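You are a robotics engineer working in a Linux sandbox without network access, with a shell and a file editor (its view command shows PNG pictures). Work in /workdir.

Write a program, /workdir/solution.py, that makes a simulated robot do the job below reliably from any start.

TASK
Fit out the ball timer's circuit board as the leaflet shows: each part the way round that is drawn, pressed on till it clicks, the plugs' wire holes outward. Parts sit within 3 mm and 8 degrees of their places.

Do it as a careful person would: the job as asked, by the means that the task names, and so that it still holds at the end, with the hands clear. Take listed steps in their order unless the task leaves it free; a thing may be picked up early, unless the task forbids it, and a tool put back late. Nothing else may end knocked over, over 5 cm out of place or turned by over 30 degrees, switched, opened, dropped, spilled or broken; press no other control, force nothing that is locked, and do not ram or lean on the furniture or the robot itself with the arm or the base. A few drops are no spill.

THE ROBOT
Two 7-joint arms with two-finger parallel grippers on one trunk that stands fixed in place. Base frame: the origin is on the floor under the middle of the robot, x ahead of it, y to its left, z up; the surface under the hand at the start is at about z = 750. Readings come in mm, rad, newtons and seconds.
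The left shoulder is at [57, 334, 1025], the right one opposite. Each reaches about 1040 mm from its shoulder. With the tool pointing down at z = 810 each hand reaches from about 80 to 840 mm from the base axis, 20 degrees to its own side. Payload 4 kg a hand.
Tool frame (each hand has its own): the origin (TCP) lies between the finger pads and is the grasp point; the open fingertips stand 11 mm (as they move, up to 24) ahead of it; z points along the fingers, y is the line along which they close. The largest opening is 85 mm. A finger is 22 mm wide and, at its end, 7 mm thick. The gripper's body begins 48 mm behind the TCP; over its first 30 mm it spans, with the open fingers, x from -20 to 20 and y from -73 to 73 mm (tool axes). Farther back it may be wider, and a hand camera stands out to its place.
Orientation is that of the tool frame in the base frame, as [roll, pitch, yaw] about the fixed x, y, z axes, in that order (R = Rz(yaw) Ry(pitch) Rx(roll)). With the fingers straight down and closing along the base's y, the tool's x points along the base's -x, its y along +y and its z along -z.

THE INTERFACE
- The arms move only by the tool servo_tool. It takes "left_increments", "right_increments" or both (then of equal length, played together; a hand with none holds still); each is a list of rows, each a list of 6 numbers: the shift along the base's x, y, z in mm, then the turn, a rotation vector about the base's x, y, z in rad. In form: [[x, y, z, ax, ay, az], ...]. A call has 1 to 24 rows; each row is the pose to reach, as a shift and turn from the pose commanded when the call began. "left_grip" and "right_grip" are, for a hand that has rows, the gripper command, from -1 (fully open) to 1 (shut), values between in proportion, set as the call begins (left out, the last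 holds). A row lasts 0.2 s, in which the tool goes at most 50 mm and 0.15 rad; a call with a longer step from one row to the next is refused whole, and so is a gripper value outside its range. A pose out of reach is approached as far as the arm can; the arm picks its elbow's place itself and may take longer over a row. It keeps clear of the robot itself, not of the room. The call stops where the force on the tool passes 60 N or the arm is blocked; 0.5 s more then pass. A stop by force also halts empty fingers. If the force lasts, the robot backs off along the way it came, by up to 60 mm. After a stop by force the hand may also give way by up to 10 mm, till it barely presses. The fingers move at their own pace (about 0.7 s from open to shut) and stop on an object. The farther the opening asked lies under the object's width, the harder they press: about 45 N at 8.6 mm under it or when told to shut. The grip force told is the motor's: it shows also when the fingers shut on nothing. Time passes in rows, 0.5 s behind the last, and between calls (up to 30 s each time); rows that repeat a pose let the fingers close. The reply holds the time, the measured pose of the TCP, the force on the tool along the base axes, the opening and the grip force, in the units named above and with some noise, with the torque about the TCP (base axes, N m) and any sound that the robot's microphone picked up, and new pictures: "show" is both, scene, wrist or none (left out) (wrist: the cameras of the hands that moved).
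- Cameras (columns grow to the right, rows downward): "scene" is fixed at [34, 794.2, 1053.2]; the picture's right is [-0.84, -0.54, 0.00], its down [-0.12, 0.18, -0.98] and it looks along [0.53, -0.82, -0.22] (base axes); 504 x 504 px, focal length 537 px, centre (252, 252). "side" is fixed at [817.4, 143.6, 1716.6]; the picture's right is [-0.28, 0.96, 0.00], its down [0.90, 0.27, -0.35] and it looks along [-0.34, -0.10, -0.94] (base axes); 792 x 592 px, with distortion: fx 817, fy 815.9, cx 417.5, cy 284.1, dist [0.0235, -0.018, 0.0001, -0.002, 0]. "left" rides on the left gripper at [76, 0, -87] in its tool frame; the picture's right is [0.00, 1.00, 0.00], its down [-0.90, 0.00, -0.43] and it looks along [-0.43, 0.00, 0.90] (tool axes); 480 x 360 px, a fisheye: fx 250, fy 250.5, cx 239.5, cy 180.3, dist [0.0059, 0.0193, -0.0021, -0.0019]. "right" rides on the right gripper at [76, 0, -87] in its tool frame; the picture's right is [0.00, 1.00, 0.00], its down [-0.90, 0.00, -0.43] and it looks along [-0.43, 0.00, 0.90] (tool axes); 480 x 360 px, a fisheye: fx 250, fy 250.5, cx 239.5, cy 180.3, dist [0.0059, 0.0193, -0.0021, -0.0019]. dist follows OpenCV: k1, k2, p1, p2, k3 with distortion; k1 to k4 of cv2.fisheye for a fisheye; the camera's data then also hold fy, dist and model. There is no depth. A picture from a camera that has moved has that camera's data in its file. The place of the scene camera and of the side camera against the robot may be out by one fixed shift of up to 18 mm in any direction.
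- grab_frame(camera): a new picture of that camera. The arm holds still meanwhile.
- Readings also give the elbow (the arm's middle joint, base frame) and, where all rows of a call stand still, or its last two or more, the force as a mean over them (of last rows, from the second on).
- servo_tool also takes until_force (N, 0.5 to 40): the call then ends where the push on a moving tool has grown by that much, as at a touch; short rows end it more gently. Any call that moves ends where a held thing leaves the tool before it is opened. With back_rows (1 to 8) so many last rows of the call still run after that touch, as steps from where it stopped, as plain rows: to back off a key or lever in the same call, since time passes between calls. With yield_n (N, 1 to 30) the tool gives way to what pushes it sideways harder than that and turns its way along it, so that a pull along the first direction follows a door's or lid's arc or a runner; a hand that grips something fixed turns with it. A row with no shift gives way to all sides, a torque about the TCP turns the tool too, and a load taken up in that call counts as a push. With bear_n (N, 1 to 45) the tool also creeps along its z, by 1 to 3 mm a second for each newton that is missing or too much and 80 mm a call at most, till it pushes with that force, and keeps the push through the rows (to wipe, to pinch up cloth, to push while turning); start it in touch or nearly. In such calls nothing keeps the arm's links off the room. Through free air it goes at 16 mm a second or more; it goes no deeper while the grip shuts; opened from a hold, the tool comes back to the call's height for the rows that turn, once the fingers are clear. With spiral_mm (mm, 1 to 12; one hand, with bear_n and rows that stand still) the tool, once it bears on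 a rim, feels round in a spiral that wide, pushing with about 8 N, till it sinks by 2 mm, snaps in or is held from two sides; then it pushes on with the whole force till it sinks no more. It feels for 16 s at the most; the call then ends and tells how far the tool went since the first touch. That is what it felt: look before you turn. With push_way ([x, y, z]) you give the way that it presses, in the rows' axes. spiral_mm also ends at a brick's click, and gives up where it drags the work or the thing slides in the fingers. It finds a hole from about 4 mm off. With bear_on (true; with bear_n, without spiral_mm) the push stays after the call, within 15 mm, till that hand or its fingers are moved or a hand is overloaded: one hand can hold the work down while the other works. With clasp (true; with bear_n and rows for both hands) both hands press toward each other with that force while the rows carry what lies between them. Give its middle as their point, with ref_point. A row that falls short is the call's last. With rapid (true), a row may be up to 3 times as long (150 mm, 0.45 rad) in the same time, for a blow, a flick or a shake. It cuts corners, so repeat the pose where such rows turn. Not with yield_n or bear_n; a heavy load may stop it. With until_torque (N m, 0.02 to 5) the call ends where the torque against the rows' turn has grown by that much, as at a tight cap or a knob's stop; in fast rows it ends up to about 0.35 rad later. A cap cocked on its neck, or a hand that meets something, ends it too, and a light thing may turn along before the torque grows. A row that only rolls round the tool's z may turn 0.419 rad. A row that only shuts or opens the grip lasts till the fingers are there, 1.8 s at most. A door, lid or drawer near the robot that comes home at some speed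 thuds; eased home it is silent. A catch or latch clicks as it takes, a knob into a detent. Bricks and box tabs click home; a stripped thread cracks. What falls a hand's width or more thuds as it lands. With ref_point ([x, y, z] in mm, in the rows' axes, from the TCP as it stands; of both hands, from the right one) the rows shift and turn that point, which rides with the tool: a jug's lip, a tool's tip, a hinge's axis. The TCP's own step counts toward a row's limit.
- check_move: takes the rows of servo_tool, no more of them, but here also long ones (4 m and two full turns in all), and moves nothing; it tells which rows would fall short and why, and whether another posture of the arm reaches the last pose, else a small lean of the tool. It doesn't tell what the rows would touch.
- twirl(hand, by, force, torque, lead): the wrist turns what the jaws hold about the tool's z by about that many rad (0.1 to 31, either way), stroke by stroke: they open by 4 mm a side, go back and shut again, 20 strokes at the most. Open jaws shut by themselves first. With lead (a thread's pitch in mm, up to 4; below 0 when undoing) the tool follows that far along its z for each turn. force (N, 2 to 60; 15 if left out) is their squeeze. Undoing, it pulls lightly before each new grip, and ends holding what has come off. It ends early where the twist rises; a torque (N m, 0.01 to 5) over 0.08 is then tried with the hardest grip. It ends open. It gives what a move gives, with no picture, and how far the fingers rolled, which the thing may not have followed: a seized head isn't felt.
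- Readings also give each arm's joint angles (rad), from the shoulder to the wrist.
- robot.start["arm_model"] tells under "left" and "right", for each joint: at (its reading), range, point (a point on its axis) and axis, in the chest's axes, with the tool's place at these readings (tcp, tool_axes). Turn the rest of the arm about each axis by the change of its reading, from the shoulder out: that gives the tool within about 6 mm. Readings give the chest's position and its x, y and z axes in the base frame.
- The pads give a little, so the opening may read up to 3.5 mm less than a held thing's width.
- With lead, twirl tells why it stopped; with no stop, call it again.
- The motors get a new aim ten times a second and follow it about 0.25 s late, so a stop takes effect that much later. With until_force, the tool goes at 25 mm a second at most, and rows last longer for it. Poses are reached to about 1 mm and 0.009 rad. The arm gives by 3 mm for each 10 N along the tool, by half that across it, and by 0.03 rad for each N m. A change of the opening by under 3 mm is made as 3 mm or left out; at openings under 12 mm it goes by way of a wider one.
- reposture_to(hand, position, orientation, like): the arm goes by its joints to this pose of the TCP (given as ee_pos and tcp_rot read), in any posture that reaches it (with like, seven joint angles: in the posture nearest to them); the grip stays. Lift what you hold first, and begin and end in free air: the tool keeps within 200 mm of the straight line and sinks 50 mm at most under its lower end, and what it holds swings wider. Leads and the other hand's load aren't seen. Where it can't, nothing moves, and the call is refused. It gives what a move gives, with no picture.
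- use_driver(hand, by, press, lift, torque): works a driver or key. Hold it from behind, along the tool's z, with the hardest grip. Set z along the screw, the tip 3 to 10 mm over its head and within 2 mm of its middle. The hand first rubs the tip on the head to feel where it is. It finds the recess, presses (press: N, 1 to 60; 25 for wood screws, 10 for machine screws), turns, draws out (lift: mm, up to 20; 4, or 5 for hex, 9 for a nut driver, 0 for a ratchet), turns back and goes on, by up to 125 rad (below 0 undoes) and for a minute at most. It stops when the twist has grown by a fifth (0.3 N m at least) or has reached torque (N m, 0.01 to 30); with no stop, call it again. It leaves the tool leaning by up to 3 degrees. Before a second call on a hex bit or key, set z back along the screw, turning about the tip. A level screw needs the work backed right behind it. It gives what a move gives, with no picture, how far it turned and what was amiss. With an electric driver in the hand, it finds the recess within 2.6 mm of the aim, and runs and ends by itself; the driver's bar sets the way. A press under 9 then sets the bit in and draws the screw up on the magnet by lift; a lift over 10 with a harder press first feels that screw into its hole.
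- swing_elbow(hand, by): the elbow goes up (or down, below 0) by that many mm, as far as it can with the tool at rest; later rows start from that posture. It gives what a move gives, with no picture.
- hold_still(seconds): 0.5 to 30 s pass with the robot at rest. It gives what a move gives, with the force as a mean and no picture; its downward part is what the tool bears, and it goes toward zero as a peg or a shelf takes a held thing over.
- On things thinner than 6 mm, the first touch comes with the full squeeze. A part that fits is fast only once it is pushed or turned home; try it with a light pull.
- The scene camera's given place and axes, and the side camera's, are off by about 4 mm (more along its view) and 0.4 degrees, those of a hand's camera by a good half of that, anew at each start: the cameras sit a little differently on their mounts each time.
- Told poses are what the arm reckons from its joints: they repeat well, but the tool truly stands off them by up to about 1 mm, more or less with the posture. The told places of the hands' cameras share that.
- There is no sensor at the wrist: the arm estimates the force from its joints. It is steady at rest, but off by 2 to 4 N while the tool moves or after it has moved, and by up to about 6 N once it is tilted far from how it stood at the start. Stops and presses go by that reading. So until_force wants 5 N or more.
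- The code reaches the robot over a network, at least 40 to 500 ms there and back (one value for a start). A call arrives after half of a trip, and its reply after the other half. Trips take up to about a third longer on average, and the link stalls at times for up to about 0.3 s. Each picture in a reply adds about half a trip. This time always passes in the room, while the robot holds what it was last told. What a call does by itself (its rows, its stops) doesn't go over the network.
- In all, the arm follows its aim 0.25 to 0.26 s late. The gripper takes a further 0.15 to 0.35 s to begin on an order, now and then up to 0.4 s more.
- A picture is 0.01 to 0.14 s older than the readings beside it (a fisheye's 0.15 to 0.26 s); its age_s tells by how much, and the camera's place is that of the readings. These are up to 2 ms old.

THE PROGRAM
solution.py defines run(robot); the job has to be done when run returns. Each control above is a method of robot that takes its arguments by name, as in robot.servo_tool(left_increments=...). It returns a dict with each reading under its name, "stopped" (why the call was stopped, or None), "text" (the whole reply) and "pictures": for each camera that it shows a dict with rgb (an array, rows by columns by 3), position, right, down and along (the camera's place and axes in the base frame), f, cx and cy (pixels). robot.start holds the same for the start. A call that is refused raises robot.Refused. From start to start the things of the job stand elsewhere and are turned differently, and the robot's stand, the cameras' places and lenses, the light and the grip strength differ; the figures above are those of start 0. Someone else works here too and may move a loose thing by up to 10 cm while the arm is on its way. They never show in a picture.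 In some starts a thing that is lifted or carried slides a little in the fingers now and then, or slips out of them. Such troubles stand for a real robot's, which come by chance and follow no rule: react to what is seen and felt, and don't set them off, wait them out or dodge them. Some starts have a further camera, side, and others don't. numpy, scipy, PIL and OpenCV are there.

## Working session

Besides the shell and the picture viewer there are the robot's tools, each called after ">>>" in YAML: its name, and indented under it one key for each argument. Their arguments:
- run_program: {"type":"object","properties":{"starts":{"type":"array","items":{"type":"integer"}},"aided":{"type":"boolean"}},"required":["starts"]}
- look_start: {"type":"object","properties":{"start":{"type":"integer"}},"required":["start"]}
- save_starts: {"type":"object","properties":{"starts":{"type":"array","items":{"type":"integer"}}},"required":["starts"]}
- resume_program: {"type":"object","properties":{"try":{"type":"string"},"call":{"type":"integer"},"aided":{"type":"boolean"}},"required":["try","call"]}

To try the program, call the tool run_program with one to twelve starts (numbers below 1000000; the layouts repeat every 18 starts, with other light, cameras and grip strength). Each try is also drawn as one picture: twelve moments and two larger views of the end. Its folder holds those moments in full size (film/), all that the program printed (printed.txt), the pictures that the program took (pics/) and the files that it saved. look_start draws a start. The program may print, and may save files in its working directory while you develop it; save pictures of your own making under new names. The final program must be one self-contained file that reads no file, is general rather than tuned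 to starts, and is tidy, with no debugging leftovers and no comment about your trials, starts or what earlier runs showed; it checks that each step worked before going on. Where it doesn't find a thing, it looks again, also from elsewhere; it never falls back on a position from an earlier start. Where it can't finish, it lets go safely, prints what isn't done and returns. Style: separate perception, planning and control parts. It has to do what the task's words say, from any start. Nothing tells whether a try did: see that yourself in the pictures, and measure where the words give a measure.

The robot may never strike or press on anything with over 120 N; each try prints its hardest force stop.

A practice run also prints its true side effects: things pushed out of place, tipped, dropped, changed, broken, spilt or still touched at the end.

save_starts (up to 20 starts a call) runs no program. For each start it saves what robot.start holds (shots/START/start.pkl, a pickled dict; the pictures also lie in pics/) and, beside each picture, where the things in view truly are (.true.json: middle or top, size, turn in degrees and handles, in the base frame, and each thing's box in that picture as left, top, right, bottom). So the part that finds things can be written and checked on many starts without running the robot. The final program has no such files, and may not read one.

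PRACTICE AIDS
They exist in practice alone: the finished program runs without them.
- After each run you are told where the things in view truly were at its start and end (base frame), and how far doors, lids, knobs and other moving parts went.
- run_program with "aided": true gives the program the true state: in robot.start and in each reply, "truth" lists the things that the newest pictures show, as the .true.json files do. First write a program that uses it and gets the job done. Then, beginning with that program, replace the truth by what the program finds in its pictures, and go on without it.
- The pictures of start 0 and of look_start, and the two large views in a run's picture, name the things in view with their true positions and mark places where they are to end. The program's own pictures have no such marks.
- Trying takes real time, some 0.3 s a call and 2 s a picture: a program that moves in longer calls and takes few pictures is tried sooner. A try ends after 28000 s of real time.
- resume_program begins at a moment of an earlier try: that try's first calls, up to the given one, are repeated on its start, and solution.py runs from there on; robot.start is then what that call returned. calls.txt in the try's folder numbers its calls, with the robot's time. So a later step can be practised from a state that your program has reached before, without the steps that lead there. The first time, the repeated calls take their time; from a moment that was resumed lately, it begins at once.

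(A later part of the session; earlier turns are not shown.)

View /workdir/runs/012_start1/film.png

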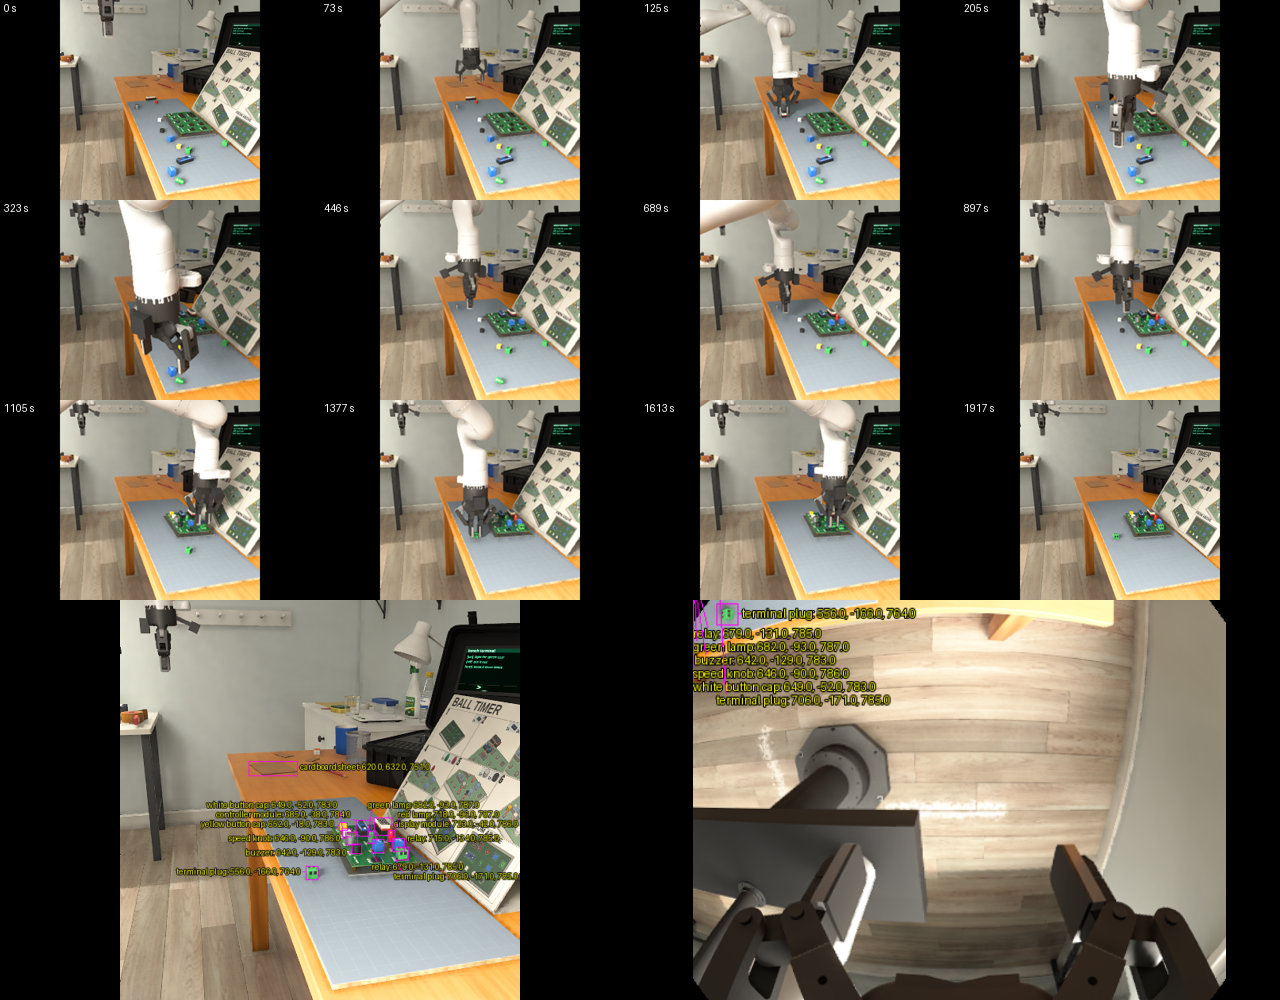

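```bash
cd /workdir/dev; wc -l *.py; cat mk.sh; cat geom.py hand.py kin.py parts.py
```

```text
  172 bench.py
   52 c1.py
   20 cam.py
   84 camera.py
  119 control.py
    3 data.py
   15 e1.py
   24 e2.py
   22 e3.py
   29 e4.py
   15 e5.py
   15 e6.py
   12 e7.py
   25 e8.py
   46 fitboard.py
   54 geom.py
   60 hand.py
  197 job.py
   67 kin.py
   17 lib.py
   68 log.py
  159 match.py
  113 outline.py
  158 parts.py
  247 plan.py
   14 sheet.py
   11 swivel.py
   23 x2.py
   54 xlib.py
 1895 total
#!/bin/bash
# mk.sh [final]
cd /workdir/dev
python3 - "$1" <<'PY'
import sys
names='geom hand kin parts camera outline match bench plan control job'.split()
s='\n\n\n'.join(open(n+'.py').read().strip() for n in names)+'\n'
if sys.argv[1]!='final': s+=open('log.py').read()
open('../solution.py','w').write(s); compile(s,'s','exec'); print(len(s.splitlines()),'lines')
PY
import functools
import itertools
from dataclasses import dataclass, field, replace

import cv2
import numpy as np
from scipy.spatial import ConvexHull
from scipy.spatial.transform import Rotation

X, Y, Z = np.eye(3)


def unit(v):
    return v / np.maximum(np.linalg.norm(v, axis=-1, keepdims=True), 1e-12)


def cross(a, b):
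    return np.array([a[1] * b[2] - a[2] * b[1], a[2] * b[0] - a[0] * b[2], a[0] * b[1] - a[1] * b[0]])


def spin(rotvec):
    return cv2.Rodrigues(np.asarray(rotvec, float))[0]


def turn(axis, angle):
    return spin(axis * angle)


def rotvec(rot):
    return Rotation.from_matrix(rot).as_rotvec()


def angle_between(a, b):
    return float(np.arccos(np.clip(a @ b, -1, 1)))


@dataclass(frozen=True, eq=False)
class Pose:
    R: np.ndarray
    p: np.ndarray

    def __matmul__(self, other):
        return Pose(self.R @ other.R, self.R @ other.p + self.p)

    def apply(self, points):
        return np.asarray(points) @ self.R.T + self.p

    def inverse(self):
        return Pose(self.R.T, -self.R.T @ self.p)

    def shifted(self, by):
        return Pose(self.R, self.p + by)


DOWN = np.diag([-1.0, 1.0, -1.0])
CAMERA = np.array([76.0, 0.0, -87.0])
SIGHT = unit(np.array([-0.33, 0.0, 0.94]))
OPEN = 85.0
PAD_HALF = 11.0


def tip_reach(gap):
    """How far the fingertips stand ahead of the TCP at an opening."""
    return np.sqrt(57.15 ** 2 - (gap / 2 - 4.9) ** 2) - 33.3


def aimed(heading, lean):
    """Tool orientation with the camera's side toward `heading` and the fingers leaning that way."""
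    return turn(Z, heading + np.pi) @ turn(Y, lean) @ DOWN


def lattice(xs, ys, zs):
    return np.array(list(itertools.product(xs, ys, zs)), float)


@functools.lru_cache(maxsize=256)
def finger_points(gap):
    """Points on both fingers, in the tool frame."""
    one = np.vstack([lattice(np.linspace(-11, 11, 7), (0, 3.5, 7), (0, -5, -11, -18, -26)),
                     lattice((-8, -3, 3, 8), (10, 13), (-4, -11, -18, -26))]) + [0, gap / 2, tip_reach(gap)]
    return np.vstack([one, one * [1, -1, 1]])


@functools.lru_cache(maxsize=256)
def body_points(gap):
    """Points on the linkage, the gripper's body, the camera and the wrist, in the tool frame."""
    knuckle, joint = np.array([0, 68, -72]), np.array([0, gap / 2 + 27, tip_reach(gap) - 47])
    spine = [joint + (knuckle - joint) * k for k in np.linspace(0, 1, 5)]
    spine += [[0, gap / 2 + y, tip_reach(gap) + z] for y, z in ((0, -36), (13, -36), (20, -42))]
    linkage = (np.array(spine)[:, None] + lattice((-18, -6, 6, 18), [0], [0])).reshape(-1, 3)
    round_ = np.linspace(0, 2 * np.pi, 18, endpoint=False)
    rings = [np.c_[r * np.cos(round_), r * np.sin(round_), np.full(18, z)]
             for r, z in ((38, -100), (38, -115), (38, -130), (40, -160), (44, -220), (50, -310))]
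    across = (-15, -5, 5, 15)
    return np.vstack([linkage, linkage * [1, -1, 1], *rings,
                      lattice((-56, -44, -32), across, (-82, -95, -108, -120)),
                      *[lattice([x], across, [z]) for x, z in ((62, -94), (76, -87), (90, -81), (99, -104))],
                      lattice((60, 80), np.linspace(-48, 48, 7), (-142, -168))])


def hand_pieces(gap):
    """Convex pieces of the gripper that hide the room from its camera, in the tool frame."""
    tip, inner = tip_reach(gap), gap / 2
    pad = lattice((-11, 11), (inner, inner + 7), (tip, tip - 38))
    back = lattice((-9, 9), (inner + 7, inner + 14), (tip - 6, tip - 38))
    link = np.vstack([lattice((-19, 19), (inner + 2, inner + 32), (tip - 34, tip - 50)), lattice((-19, 19), (6, 74), [-76])])
    palm = lattice((-37, 0, 37), (-40, 0, 40), (-68, -100))
    return [palm] + [piece * [1, side, 1] for piece in (pad, back, link) for side in (1, -1)]


def hand_points(gap):
    return np.vstack([finger_points(gap), body_points(gap)])


class ArmModel:
    """Closed-form kinematics of one arm, with the elbow's swivel as the free choice."""

    SWIVELS = np.radians(np.arange(-30, 61, 10))

    def __init__(self, model, chest_position, chest_axes):
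        rot, shift, axes, points = np.eye(3), np.zeros(3), [], []
        for angle, point, axis in zip(model["at"], np.array(model["point"]), np.array(model["axis"])):
            axes.append(rot @ axis)
            points.append(rot @ point + shift)
            back = Rotation.from_rotvec(-angle * unit(axis)).as_matrix()
            shift, rot = shift + rot @ (point - back @ point), rot @ back
        self.signs = np.sign(np.sum(axes, axis=1))
        self.limits = np.array(model["range"])
        self.tool_zero = rot @ np.array(model["tool_axes"]).T
        self.upper, self.fore = points[3][2] - points[1][2], points[5][2] - points[3][2]
        self.hand = (rot @ model["tcp"] + shift)[2] - points[5][2]
        self.chest = np.array(chest_axes).T
        self.shoulder = chest_position + self.chest @ [points[0][0], points[0][1], points[1][2]]
        self.side = np.sign(points[0][1])

    def forward(self, joints):
        """The tool's pose at these joint angles."""
        rot, place = self.chest, self.shoulder
        lengths = (0, self.upper, 0, self.fore, 0, self.hand, 0)
        for k, angle in enumerate(self.signs * joints):
            rot = rot @ turn(Y if k % 2 else Z, angle)
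            place = place + lengths[k] * rot[:, 2]
        return Pose(rot @ self.tool_zero, place)

    def postures(self, tool):
        """Joint angles for each swivel, and how much room each leaves to limits and singular postures."""
        reach = self.chest.T @ (tool.p - self.hand * tool.R[:, 2] - self.shoulder)
        length = np.linalg.norm(reach)
        slack = self.upper + self.fore - length
        if slack <= 0 or length < 250:
            return None, np.full(len(self.SWIVELS), -1.0)
        along = reach / length
        up = unit(Z - along[2] * along)
        out = self.side * cross(up, along)
        ahead = (length ** 2 + self.upper ** 2 - self.fore ** 2) / (2 * length)
        swing = np.outer(np.cos(self.SWIVELS), up) + np.outer(np.sin(self.SWIVELS), out)
        elbow = ahead * along + np.sqrt(self.upper ** 2 - ahead ** 2) * swing
        first, second = elbow / self.upper, (reach - elbow) / self.fore
        wanted = self.chest.T @ tool.R @ self.tool_zero.T
        links = [np.broadcast_to(v, first.shape) for v in (Z, first, second, wanted[:, 2])]
        hinges = [np.cross(a, b) for a, b in zip(links, links[1:])]
        hinges = [np.broadcast_to(Y, first.shape), *hinges, np.broadcast_to(wanted[:, 1], first.shape)]
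        joints = np.empty((len(first), 7))
        for k in range(4):
            a, b = hinges[k], hinges[k + 1]
            joints[:, 2 * k] = np.arctan2((np.cross(a, b) * links[k]).sum(1), (a * b).sum(1))
        for k in range(3):
            joints[:, 2 * k + 1] = np.arccos(np.clip((links[k] * links[k + 1]).sum(1), -1, 1))
        joints *= self.signs
        room = np.minimum(joints - self.limits[:, 0], self.limits[:, 1] - joints)
        room[:, 3] = min(slack / 60, room[0, 3])
        room[:, 5] = np.minimum(room[:, 5], joints[:, 5] - 0.15)
        return joints, room.min(1)

    def solve(self, tool):
        """The most comfortable joint angles for a pose and their room; under 0 is out of reach."""
        joints, room = self.postures(tool)
        if joints is None:
            return None, -1.0
        best = np.argmax(np.minimum(room, 0.5) - 0.25 * np.abs(self.SWIVELS - 0.2))
        return joints[best], room[best]
def oblong(length, width, x=0.0, y=0.0):
    return np.array([[-1, -1], [1, -1], [1, 1], [-1, 1]]) * [length / 2, width / 2] + [x, y]


def circle(radius, x=0.0, y=0.0, corners=20):
    angles = np.linspace(0, 2 * np.pi, corners, endpoint=False)
    return radius * np.c_[np.cos(angles), np.sin(angles)] + [x, y]


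def raised(outline, z):
    return np.c_[outline, np.full(len(outline), float(z))]


def solid(colour, *levels, bottom=None):
    """The faces of a convex body through outlines at rising heights, each as (corners, colour)."""
    rings = [raised(outline, z) for outline, z in levels]
    walls = [np.array([low[k - 1], low[k], high[k], high[k - 1]])
             for low, high in zip(rings, rings[1:]) for k in range(len(low))]
    return [(rings[0][::-1], bottom or colour)] + [(corners, colour) for corners in [*walls, rings[-1]]]


def prism(colour, outline, low, high, bottom=None):
    return solid(colour, (outline, low), (outline, high), bottom=bottom)


def lathe(colour, *levels):
    return solid(colour, *[(circle(radius), z) for radius, z in levels])


def on_top(colour, z, *outlines):
    return [(raised(outline, z), colour) for outline in outlines]


def digit(x):
    return [oblong(5, 1, x, y) for y in (-5.8, 0, 5.8)] + [oblong(1, 11, x + side) for side in (-2.8, 2.8)]


QUARTER = np.pi / 2
UPRIGHT, UPSIDE_DOWN = np.eye(3), turn(X, np.pi)
ON_SIDES = [turn(X, QUARTER), turn(X, -QUARTER)]
ON_ENDS = [turn(Y, QUARTER), turn(Y, -QUARTER)]
FRONT = np.array([Y, Z, X]).T


class Marking:
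    """Print, screws or holes on one flat side of a part: points of that side, and how far each is marked."""

    PITCH = 0.5

    def __init__(self, rot, height, side, *marks, contrast=0.15):
        images = np.zeros((2, 101, 101), np.uint8)
        for image, outlines in zip(images, ([side], marks)):
            for outline in outlines:
                cv2.fillConvexPoly(image, np.round((outline / self.PITCH + 50) * 16).astype(np.int32), 255, shift=4)
        rows, columns = np.nonzero(cv2.erode(images[0], np.ones((5, 5))))
        self.points = raised((np.c_[columns, rows] - 50) * self.PITCH, height) @ rot.T
        self.normal, self.contrast = rot[:, 2], contrast
        self.marked = cv2.GaussianBlur(images[1] / 255, (0, 0), 1.2)[rows, columns]


class Kind:
    """One sort of part: its shape about the middle of its box, and how it may lie, be held and be seated."""

    def __init__(self, name, colours, solids, markings, rests, ways=1, shoulder=None):
        self.name, self.colours, self.markings, self.rests, self.ways = name, colours, markings, rests, ways
        self.round = ways > 4
        corners = np.vstack([corners for faces in solids for corners, _ in faces])
        self.size = np.ptp(corners, axis=0)
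        middle = Z * self.size[2] / 2
        self.hull = corners[ConvexHull(corners).vertices] - middle
        self.radius = np.linalg.norm(self.hull, axis=1).max()
        self.faces = [(corners - middle, colour, layer) for layer, faces in enumerate(solids) for corners, colour in faces]
        across = [0] if self.round else (-5, -2.5, 0, 2.5, 5)
        self.core = lattice(across, across, np.linspace(1, (shoulder or self.size[2]) - 1, 9)) - middle

    def drop(self, rot):
        """How far the part reaches below its middle in an orientation."""
        return -(self.hull @ rot[2]).min()


def lamp(colour):
    solids = [lathe(colour, (6.5, 0), (6.5, 9)), lathe(colour, (5, 9), (5, 15), (4.6, 17), (3.4, 18.7), (1, 20))]
    return Kind(colour + " lamp", [colour], solids, [], [UPRIGHT, turn(Y, np.radians(104))], ways=24, shoulder=10)


def cap(colour):
    return Kind(colour + " button cap", [colour], [prism(colour, oblong(13, 13), 0, 11)],
                [Marking(UPSIDE_DOWN, 5.5, oblong(13, 13), oblong(5, 5))], [UPRIGHT, UPSIDE_DOWN, ON_ENDS[0]], ways=4)


DISPLAY = Kind("display", ["red", "metal"], [
    prism("dark", oblong(50, 20), 0, 8.4, bottom="black"),
    prism("red", oblong(50, 20), 8.4, 10),
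    prism("pale", oblong(43.4, 17.6, -1.5), 10, 17) + on_top("glass", 17, oblong(41.6, 15.8, -1.5))
    + on_top("metal", 17, *[bar for x in (-17.5, -7.5, 2.5, 12.5) for bar in digit(x)]),
], [], [UPRIGHT, UPSIDE_DOWN, *ON_SIDES], shoulder=10)
CONTROLLER = Kind("controller", ["blue", "black"], [
    prism("dark", oblong(44, 18, 0.5), 0, 8.4, bottom="black"),
    prism("blue", oblong(44, 18, 0.5), 8.4, 10) + on_top("pins", 10, oblong(38, 1.6, 0, -7.5), oblong(38, 1.6, 0, 7.5)),
    prism("dark", oblong(7.8, 7.8, 4.2), 10, 11),
    prism("pale", oblong(5.6, 4.8, 14.5), 10, 12),
    prism("metal", oblong(8.5, 8, -18.25), 10, 14),
], [], [UPRIGHT, turn(Y, np.radians(176)), *ON_SIDES], shoulder=10)
RELAY = Kind("relay", ["blue"], [prism("blue", oblong(19, 15), 0, 16)], [
    Marking(UPRIGHT, 8, oblong(19, 15), oblong(14.3, 3.2, 0, 2.75), oblong(7, 3.2, 0, -2.45)),
    Marking(UPSIDE_DOWN, 8, oblong(19, 15), oblong(10, 4)),
], [UPRIGHT, UPSIDE_DOWN, *ON_SIDES, *ON_ENDS])
PLUG = Kind("terminal plug", ["green"], [prism("green", oblong(15, 16), 0, 15)], [
    Marking(UPRIGHT, 7.5, oblong(15, 16), circle(2.1, -2.9, -3.6), circle(2.1, -2.9, 3.6)),
    Marking(FRONT, 7.5, oblong(16, 15), oblong(4.6, 6, -3.7, 1.5), oblong(4.6, 6, 3.7, 1.5)),
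    Marking(UPSIDE_DOWN, 7.5, oblong(15, 16), oblong(7, 3)),
], [UPRIGHT, UPSIDE_DOWN, *ON_SIDES, *ON_ENDS])
KNOB = Kind("speed knob", ["metal"], [
    lathe("metal", (8.8, 0), (10, 1)), lathe("mirror", (10, 1), (10, 15.5)), lathe("metal", (10, 15.5), (8.8, 17)),
], [Marking(UPSIDE_DOWN, 8.5, circle(9), circle(3))], [UPRIGHT, UPSIDE_DOWN, ON_ENDS[0]], ways=24)
BUZZER = Kind("buzzer", ["black"], [lathe("black", (8, 0), (8, 11), (7.5, 12))],
              [Marking(UPSIDE_DOWN, 6, circle(8), circle(3.2), contrast=0.8)], [UPRIGHT, UPSIDE_DOWN, ON_ENDS[0]], ways=24)
RED_LAMP, GREEN_LAMP, YELLOW_CAP, WHITE_CAP = lamp("red"), lamp("green"), cap("yellow"), cap("white")


@dataclass(frozen=True, eq=False)
class Socket:
    """A place on the board, in its frame: x to the right and y up as the leaflet draws it, z from the PCB's top."""

    label: str
    kind: Kind
    x: float
    y: float
    outline: np.ndarray


SOCKETS = [
    Socket("DISPLAY", DISPLAY, -52, 36, oblong(53.8, 24)),
    Socket("CONTROLLER", CONTROLLER, -52, -2, oblong(48, 21.2)),
    Socket("FEED", RELAY, 40, 36, oblong(22.5, 19.1)),
    Socket("LIFT", RELAY, 40, 0, oblong(22.5, 19.1)),
    Socket("RED", RED_LAMP, 2, 36, circle(8.3)),
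    Socket("GREEN", GREEN_LAMP, 2, 0, circle(8.3)),
    Socket("SPEED", KNOB, 2, -37, circle(9.8)),
    Socket("BUZZER", BUZZER, 42, -37, circle(9.8)),
    Socket("YELLOW", YELLOW_CAP, -70, -37, oblong(15.7, 15.7)),
    Socket("WHITE", WHITE_CAP, -36, -37, oblong(15.7, 15.7)),
    Socket("GATE A", PLUG, 78, 30, oblong(18.6, 19.6)),
    Socket("GATE B", PLUG, 78, -12, oblong(18.6, 19.6)),
]
KINDS = list(dict.fromkeys(socket.kind for socket in SOCKETS))
PCB_SIZE, BASE_SIZE, MAT_SIZE, MAT_OFFSET = (186, 112), (200, 126), (680, 250), -50
TABLE_HEIGHT, MAT_OVER_TABLE, PCB_OVER_MAT, SEAT_HEIGHT, PIN_HEIGHT = 750.0, 7.0, 17.0, 3.0, 9.0


@dataclass(eq=False)
class Part:
    kind: Kind
    pose: Pose
    quality: float = 1.0
    margin: float = 0.0
```

```bash
cd /workdir/dev; cat control.py job.py
```

```text
class Link:
    """The robot with its latest readings."""

    def __init__(self, robot):
        self.robot, self.readings = robot, robot.start

    def call(self, tool, **arguments):
        reply = getattr(self.robot, tool)(**arguments)
        if "t" in reply:
            self.readings = reply
        return reply


class Arm:
    """Moves one arm, its gripper and its camera."""

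    STILL = [[0.0] * 6]

    def __init__(self, link, name):
        start = link.robot.start
        self.link, self.name, self.mount = link, name, Mount()
        self.model = ArmModel(start["arm_model"][name], np.array(start["chest position"]), start["chest axes"])

    def read(self, what):
        return np.array(self.link.readings[self.name + "_" + what], float)

    @property
    def pose(self):
        return Pose(Rotation.from_euler("xyz", self.read("tcp_rot")).as_matrix(), self.read("ee_pos"))

    @property
    def gap(self):
        return float(self.read("finger_gap"))

    @property
    def joints(self):
        return self.read("joint angles")

    def servo(self, rows, gap=None, **options):
        options[self.name + "_increments"] = np.asarray(rows, float).tolist()
        if gap is not None:
            options[self.name + "_grip"] = float(np.clip(1 - 2 * gap / OPEN, -1, 1))
        return self.link.call("servo_tool", **options)

    def set_gap(self, gap):
        self.servo(self.STILL, gap)

    def follow(self, path, step=45.0, **options):
        """Goes through poses in straight steps; False where the arm stopped or fell short."""
        poses = [self.pose]
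        for goal in path:
            last = poses[-1]
            shift, swing = goal.p - last.p, rotvec(goal.R @ last.R.T)
            count = int(np.ceil(max(np.linalg.norm(shift) / step, np.linalg.norm(swing) / 0.125)))
            if np.linalg.norm(shift) + 100 * np.linalg.norm(swing) > 0.2:
                poses += [Pose(spin(swing * k) @ last.R, last.p + shift * k) for k in np.linspace(0, 1, count + 1)[1:]]
        poses = poses[1:] or poses
        for first in range(0, len(poses), 20):
            here = self.pose
            rows = [np.r_[pose.p - here.p, rotvec(pose.R @ here.R.T)] for pose in poses[first:first + 20]]
            catching_up = int(max(np.linalg.norm(rows[0][:3]) / 49, np.linalg.norm(rows[0][3:]) / 0.148))
            if catching_up > 3:
                return False
            rows[:1] = np.linspace(0, rows[0], catching_up + 2)[1:]
            if self.servo(rows + rows[-1:], **options)["stopped"]:
                return False
        return self.is_at(path[-1], 4)

    def is_at(self, goal, within):
        here = self.pose
        return np.linalg.norm(here.p - goal.p) < within and np.linalg.norm(rotvec(here.R @ goal.R.T)) < within / 100

    def move(self, goal, **options):
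        return self.follow([goal], **options)

    def lift(self, by, **options):
        return self.move(self.pose.shifted(Z * by), **options)

    def reposture(self, goal, joints):
        try:
            self.link.call("reposture_to", hand=self.name, position=goal.p.tolist(), like=joints.tolist(),
                           orientation=Rotation.from_matrix(goal.R).as_euler("xyz").tolist())
        except self.link.robot.Refused:
            return False
        return self.is_at(goal, 4)

    def travel(self, goal, height, blocks, **options):
        """Rises, crosses over to above the goal in a comfortable posture and comes down to it."""
        planned = route(self.model, self.joints, self.pose, goal, options.get("gap", self.gap), height, blocks)
        if not planned:
            return False
        path, wanted = planned
        arrived = self.follow(path, **options)
        if self.link.readings["stopped"]:
            return False
        if not arrived or np.abs(self.joints - wanted).max() > 1.0:
            above = path[-1].shifted(Z * max(0, height + 50 - path[-1].p[2]))
            self.lift(max(0, height + 50 - self.pose.p[2]))
            arrived = self.reposture(above, wanted) or self.reposture(path[-1], wanted) or arrived
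        return arrived and (self.is_at(goal, 2) or self.move(goal))

    def picture(self):
        view = View(self.link.call("grab_frame", camera=self.name)["pictures"][self.name], self.pose, self.gap)
        self.mount.learn(view)
        return view.correct(self.mount.shift)

    def holds(self, width):
        return abs(self.gap - width) < 3.5 and self.read("grip_force") > 5

    def touch_down(self, goal, beyond):
        """Sinks to a pose and up to a little beyond it, slowly at the end; tells how far over it the tool met something."""
        if self.move(goal.shifted(Z * 5), step=5, until_force=8):
            self.move(goal.shifted(-Z * beyond), step=1, until_force=5)
        return self.pose.p[2] - goal.p[2] if self.link.readings["stopped"] else None

    def press(self, force, **options):
        """Bears straight down; True where a click was heard."""
        reply = self.servo(self.STILL * 2, bear_n=force, push_way=[0, 0, -1], **options)
        return any(word in line for line in reply["text"].splitlines() if "heard" in line for word in ("snap", "click"))
class Job:
    """Fits the parts one after the other, looking before each step and checking after it."""

    TRIES, SURE = 12, 18.0

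    def __init__(self, robot):
        link = Link(robot)
        self.arms = [Arm(link, "right"), Arm(link, "left")]
        self.bench, self.busy, self.parked = None, self.arms[0], []

    def go(self, arm, goal, **options):
        """Takes an arm to a pose, with the other one out of its way."""
        for other in self.arms:
            if other is not arm:
                self.park(other)
        self.busy, self.parked = arm, [other for other in self.parked if other is not arm]
        return self.travel(arm, goal, **options)

    def travel(self, arm, goal, **options):
        if not self.bench:
            return arm.travel(goal, TABLE_HEIGHT + 250, [], **options)
        return arm.travel(goal, self.bench.board.p[2] + CARRY, self.bench.grounds() + self.bench.obstacles(), **options)

    def park(self, arm):
        if arm not in self.parked:
            if self.travel(arm, Pose(aimed(0, 0), arm.model.shoulder + [270, 210 * arm.model.side, 35]), gap=OPEN):
                self.parked.append(arm)

    def picture(self, arm):
        view = arm.picture()
        view.balance(self.bench.mat_points())
        return view

    def locate_board(self):
        """Looks over the table from one place after another till the board shows."""
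        for ahead, aside in itertools.product((560, 440, 660), (0, 1, -1)):
            arm = self.arms[aside > 0]
            if self.go(arm, camera_at([ahead, 250 * aside, TABLE_HEIGHT + 340], 40), gap=OPEN):
                board, share = find_board(arm.picture(), TABLE_HEIGHT + MAT_OVER_TABLE + PCB_OVER_MAT)
                if share > 0.5:
                    return board
        return None

    def survey(self, round_):
        """Pictures the whole mat from above, each round from other places, and lists the loose parts."""
        bench, shots = self.bench, []
        back, height = ((-70, 275), (-100, 235), (-40, 235))[round_ % 3]
        for arm in sorted(self.arms, key=lambda arm: arm is not self.busy):
            for aside in (60, 190, 320)[::1 if arm is self.busy else -1]:
                place = bench.board.apply([-arm.model.side * (aside + 30 * (round_ % 3)), back, height])
                if self.go(arm, camera_at(place, 25), gap=OPEN):
                    shots.append((arm, self.picture(arm)))
        views = [view.correct(arm.mount.shift) for arm, view in shots]
        board, share = fit_board(bench.board, views, np.array([4, 4, 4, 0.001, 0.001, 0.02]), 6)
        if share > 0.4:
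            bench.board = board
        bench.update(views, *bench.PARTS_AREA)

    def look(self, arm, target, azimuth, slant):
        direction = turn(Z, azimuth) @ turn(Y, np.radians(slant)) @ Z
        tool = viewpoint(self.bench, arm.model, arm.joints, target, direction)
        return [self.picture(arm)] if tool and self.go(arm, tool, gap=OPEN) else []

    def inspect(self, part, thorough):
        """Looks at a part and its neighbours from close by, from more sides while in doubt; None if it isn't there."""
        bench, kind, place = self.bench, part.kind, part.pose.p
        arm = self.busy if self.busy.model.side * place[1] > -100 else self.arms[int(place[1] > 0)]
        views = self.look(arm, place, QUARTER, 22) + self.look(arm, place, -QUARTER, 22)
        bench.loose.remove(part)
        if not views:
            return None
        bench.update(views, *bench.area_round(place, 65))
        near = [other for other in bench.candidates(kind) if np.linalg.norm(other.pose.p - place) < 25]
        if not near:
            return None
        bench.loose.remove(near[0])
        place, favour = near[0].pose.p, 0 if thorough else 12
        part = identify(kind, views, place, bench.floors(place, 15), favour)
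        side = max(part.pose.R.T, key=lambda axis: np.hypot(axis[0], axis[1]))
        for azimuth in np.arctan2(side[1], side[0]) + QUARTER * np.array([0, 2, 1, 3]):
            if part.margin < self.SURE:
                views += self.look(arm, part.pose.p, azimuth, 48)
                part = identify(kind, views, part.pose.p, bench.floors(place, 15), favour)
        bench.loose.append(part)
        return part

    def pick(self, arm, part, transfer):
        """Takes a part up after a last look at it; False, with the hand open and raised, where that fails."""
        source, grip = transfer.source, transfer.grip
        if not self.go(arm, (source @ grip.pose).shifted(Z * HOVER), gap=OPEN):
            return False
        match = follow_up(part.kind, self.picture(arm), source, Z, (X, Y), 6)
        if match.share < 0.5 * part.quality or np.linalg.norm(match.pose.p - source.p) > 4:
            return False
        goal = match.pose @ grip.pose
        arm.move(goal.shifted(Z * HOVER), gap=transfer.opening)
        arm.set_gap(transfer.opening)
        met = arm.touch_down(goal, 0)
        if met is None or met < 3:
            if met is not None:
                arm.lift(0.8)
            arm.set_gap(0)
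            if arm.holds(grip.width):
                arm.lift(HOVER, step=10)
                return True
            arm.set_gap(transfer.opening)
        arm.lift(HOVER, step=10)
        return False

    def put_down(self, arm, part, target, grip):
        """Sets a held part on the mat and lets go of it."""
        goal = target @ grip.pose
        if self.go(arm, goal.shifted(Z * 25)) and arm.holds(grip.width):
            arm.touch_down(goal, 8)
            arm.lift(0.5)
        self.let_go(arm, part, grip)

    def let_go(self, arm, part, grip):
        part.pose = arm.pose @ grip.pose.inverse()
        part.pose = Pose(part.pose.R, np.r_[part.pose.p[:2], self.bench.board.p[2] - 8])
        arm.set_gap(grip.width + 9)
        arm.lift(HOVER, step=10)

    def seat(self, arm, part, transfer):
        """Presses a held part on to its socket till it clicks and lets go; False, still holding it, where it doesn't."""
        bench, grip = self.bench, transfer.grip
        if not (self.go(arm, (transfer.target @ grip.pose).shifted(Z * 25)) and arm.holds(grip.width)):
            return False
        view, tool = self.picture(arm), arm.pose
        board, share = fit_board(bench.board, [view], np.array([1.5, 1.5, 0.5, 0.001, 0.001, 0.002]), 6)
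        target = board @ bench.board.inverse() @ transfer.target if share > 0.4 else transfer.target
        held = tool @ grip.pose.inverse()
        across = unit(cross(tool.R[:, 1], held.p - view.camera.p))
        match = follow_up(part.kind, view, held, tool.R[:, 1], (across, tool.R[:, 1]), 6)
        goal = target @ grip.pose
        start = goal.shifted(Z * (PIN_HEIGHT - SEAT_HEIGHT + 3))
        arm.move(start.shifted(Z * 4), step=5, until_force=8)
        arm.move(start, step=2, until_force=8)
        clicked = arm.press(25, spiral_mm=4)
        if not clicked and arm.pose.p[2] - goal.p[2] < 4:
            clicked = arm.press(38)
        if clicked:
            arm.set_gap(grip.width + 7)
        arm.lift(HOVER, step=10)
        return clicked

    def fit(self, socket):
        """Gets a part of the right kind on to a socket, by way of the mat where it has to be turned or handed over."""
        bench, surveys, thorough = self.bench, 0, False
        for _ in range(self.TRIES):
            if not bench.candidates(socket.kind):
                if surveys == 3:
                    break
                self.survey(surveys)
                surveys += 1
                continue
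            part = self.inspect(bench.candidates(socket.kind)[0], thorough)
            if not part:
                continue
            handling = Handling(bench, [arm.model for arm in self.arms], self.busy.model, part, socket)
            transfer = handling.next_transfer()
            if not transfer:
                bench.loose.remove(part)
                continue
            arm = next(arm for arm in self.arms if arm.model is transfer.arm)
            if not self.pick(arm, part, transfer):
                continue
            part.quality = 1.0
            if not transfer.seats:
                self.put_down(arm, part, transfer.target, transfer.grip)
            elif self.seat(arm, part, transfer):
                bench.loose.remove(part)
                bench.filled.append(socket)
                return
            elif arm.holds(transfer.grip.width):
                thorough = True
                self.put_down(arm, part, handling.way_back(transfer), transfer.grip)
            else:
                self.let_go(arm, part, transfer.grip)

    def run(self):
        board = self.locate_board()
        if board:
            self.bench = Bench(board)
            for socket in SOCKETS:
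                self.fit(socket)
        for arm in self.arms:
            self.park(arm)
        missing = [socket for socket in SOCKETS if not board or socket not in self.bench.filled]
        for socket in missing:
            print(f"Not done: the {socket.kind.name} at {socket.label}.")
        if not missing:
            print("All parts are fitted.")


def run(robot):
    Job(robot).run()
```

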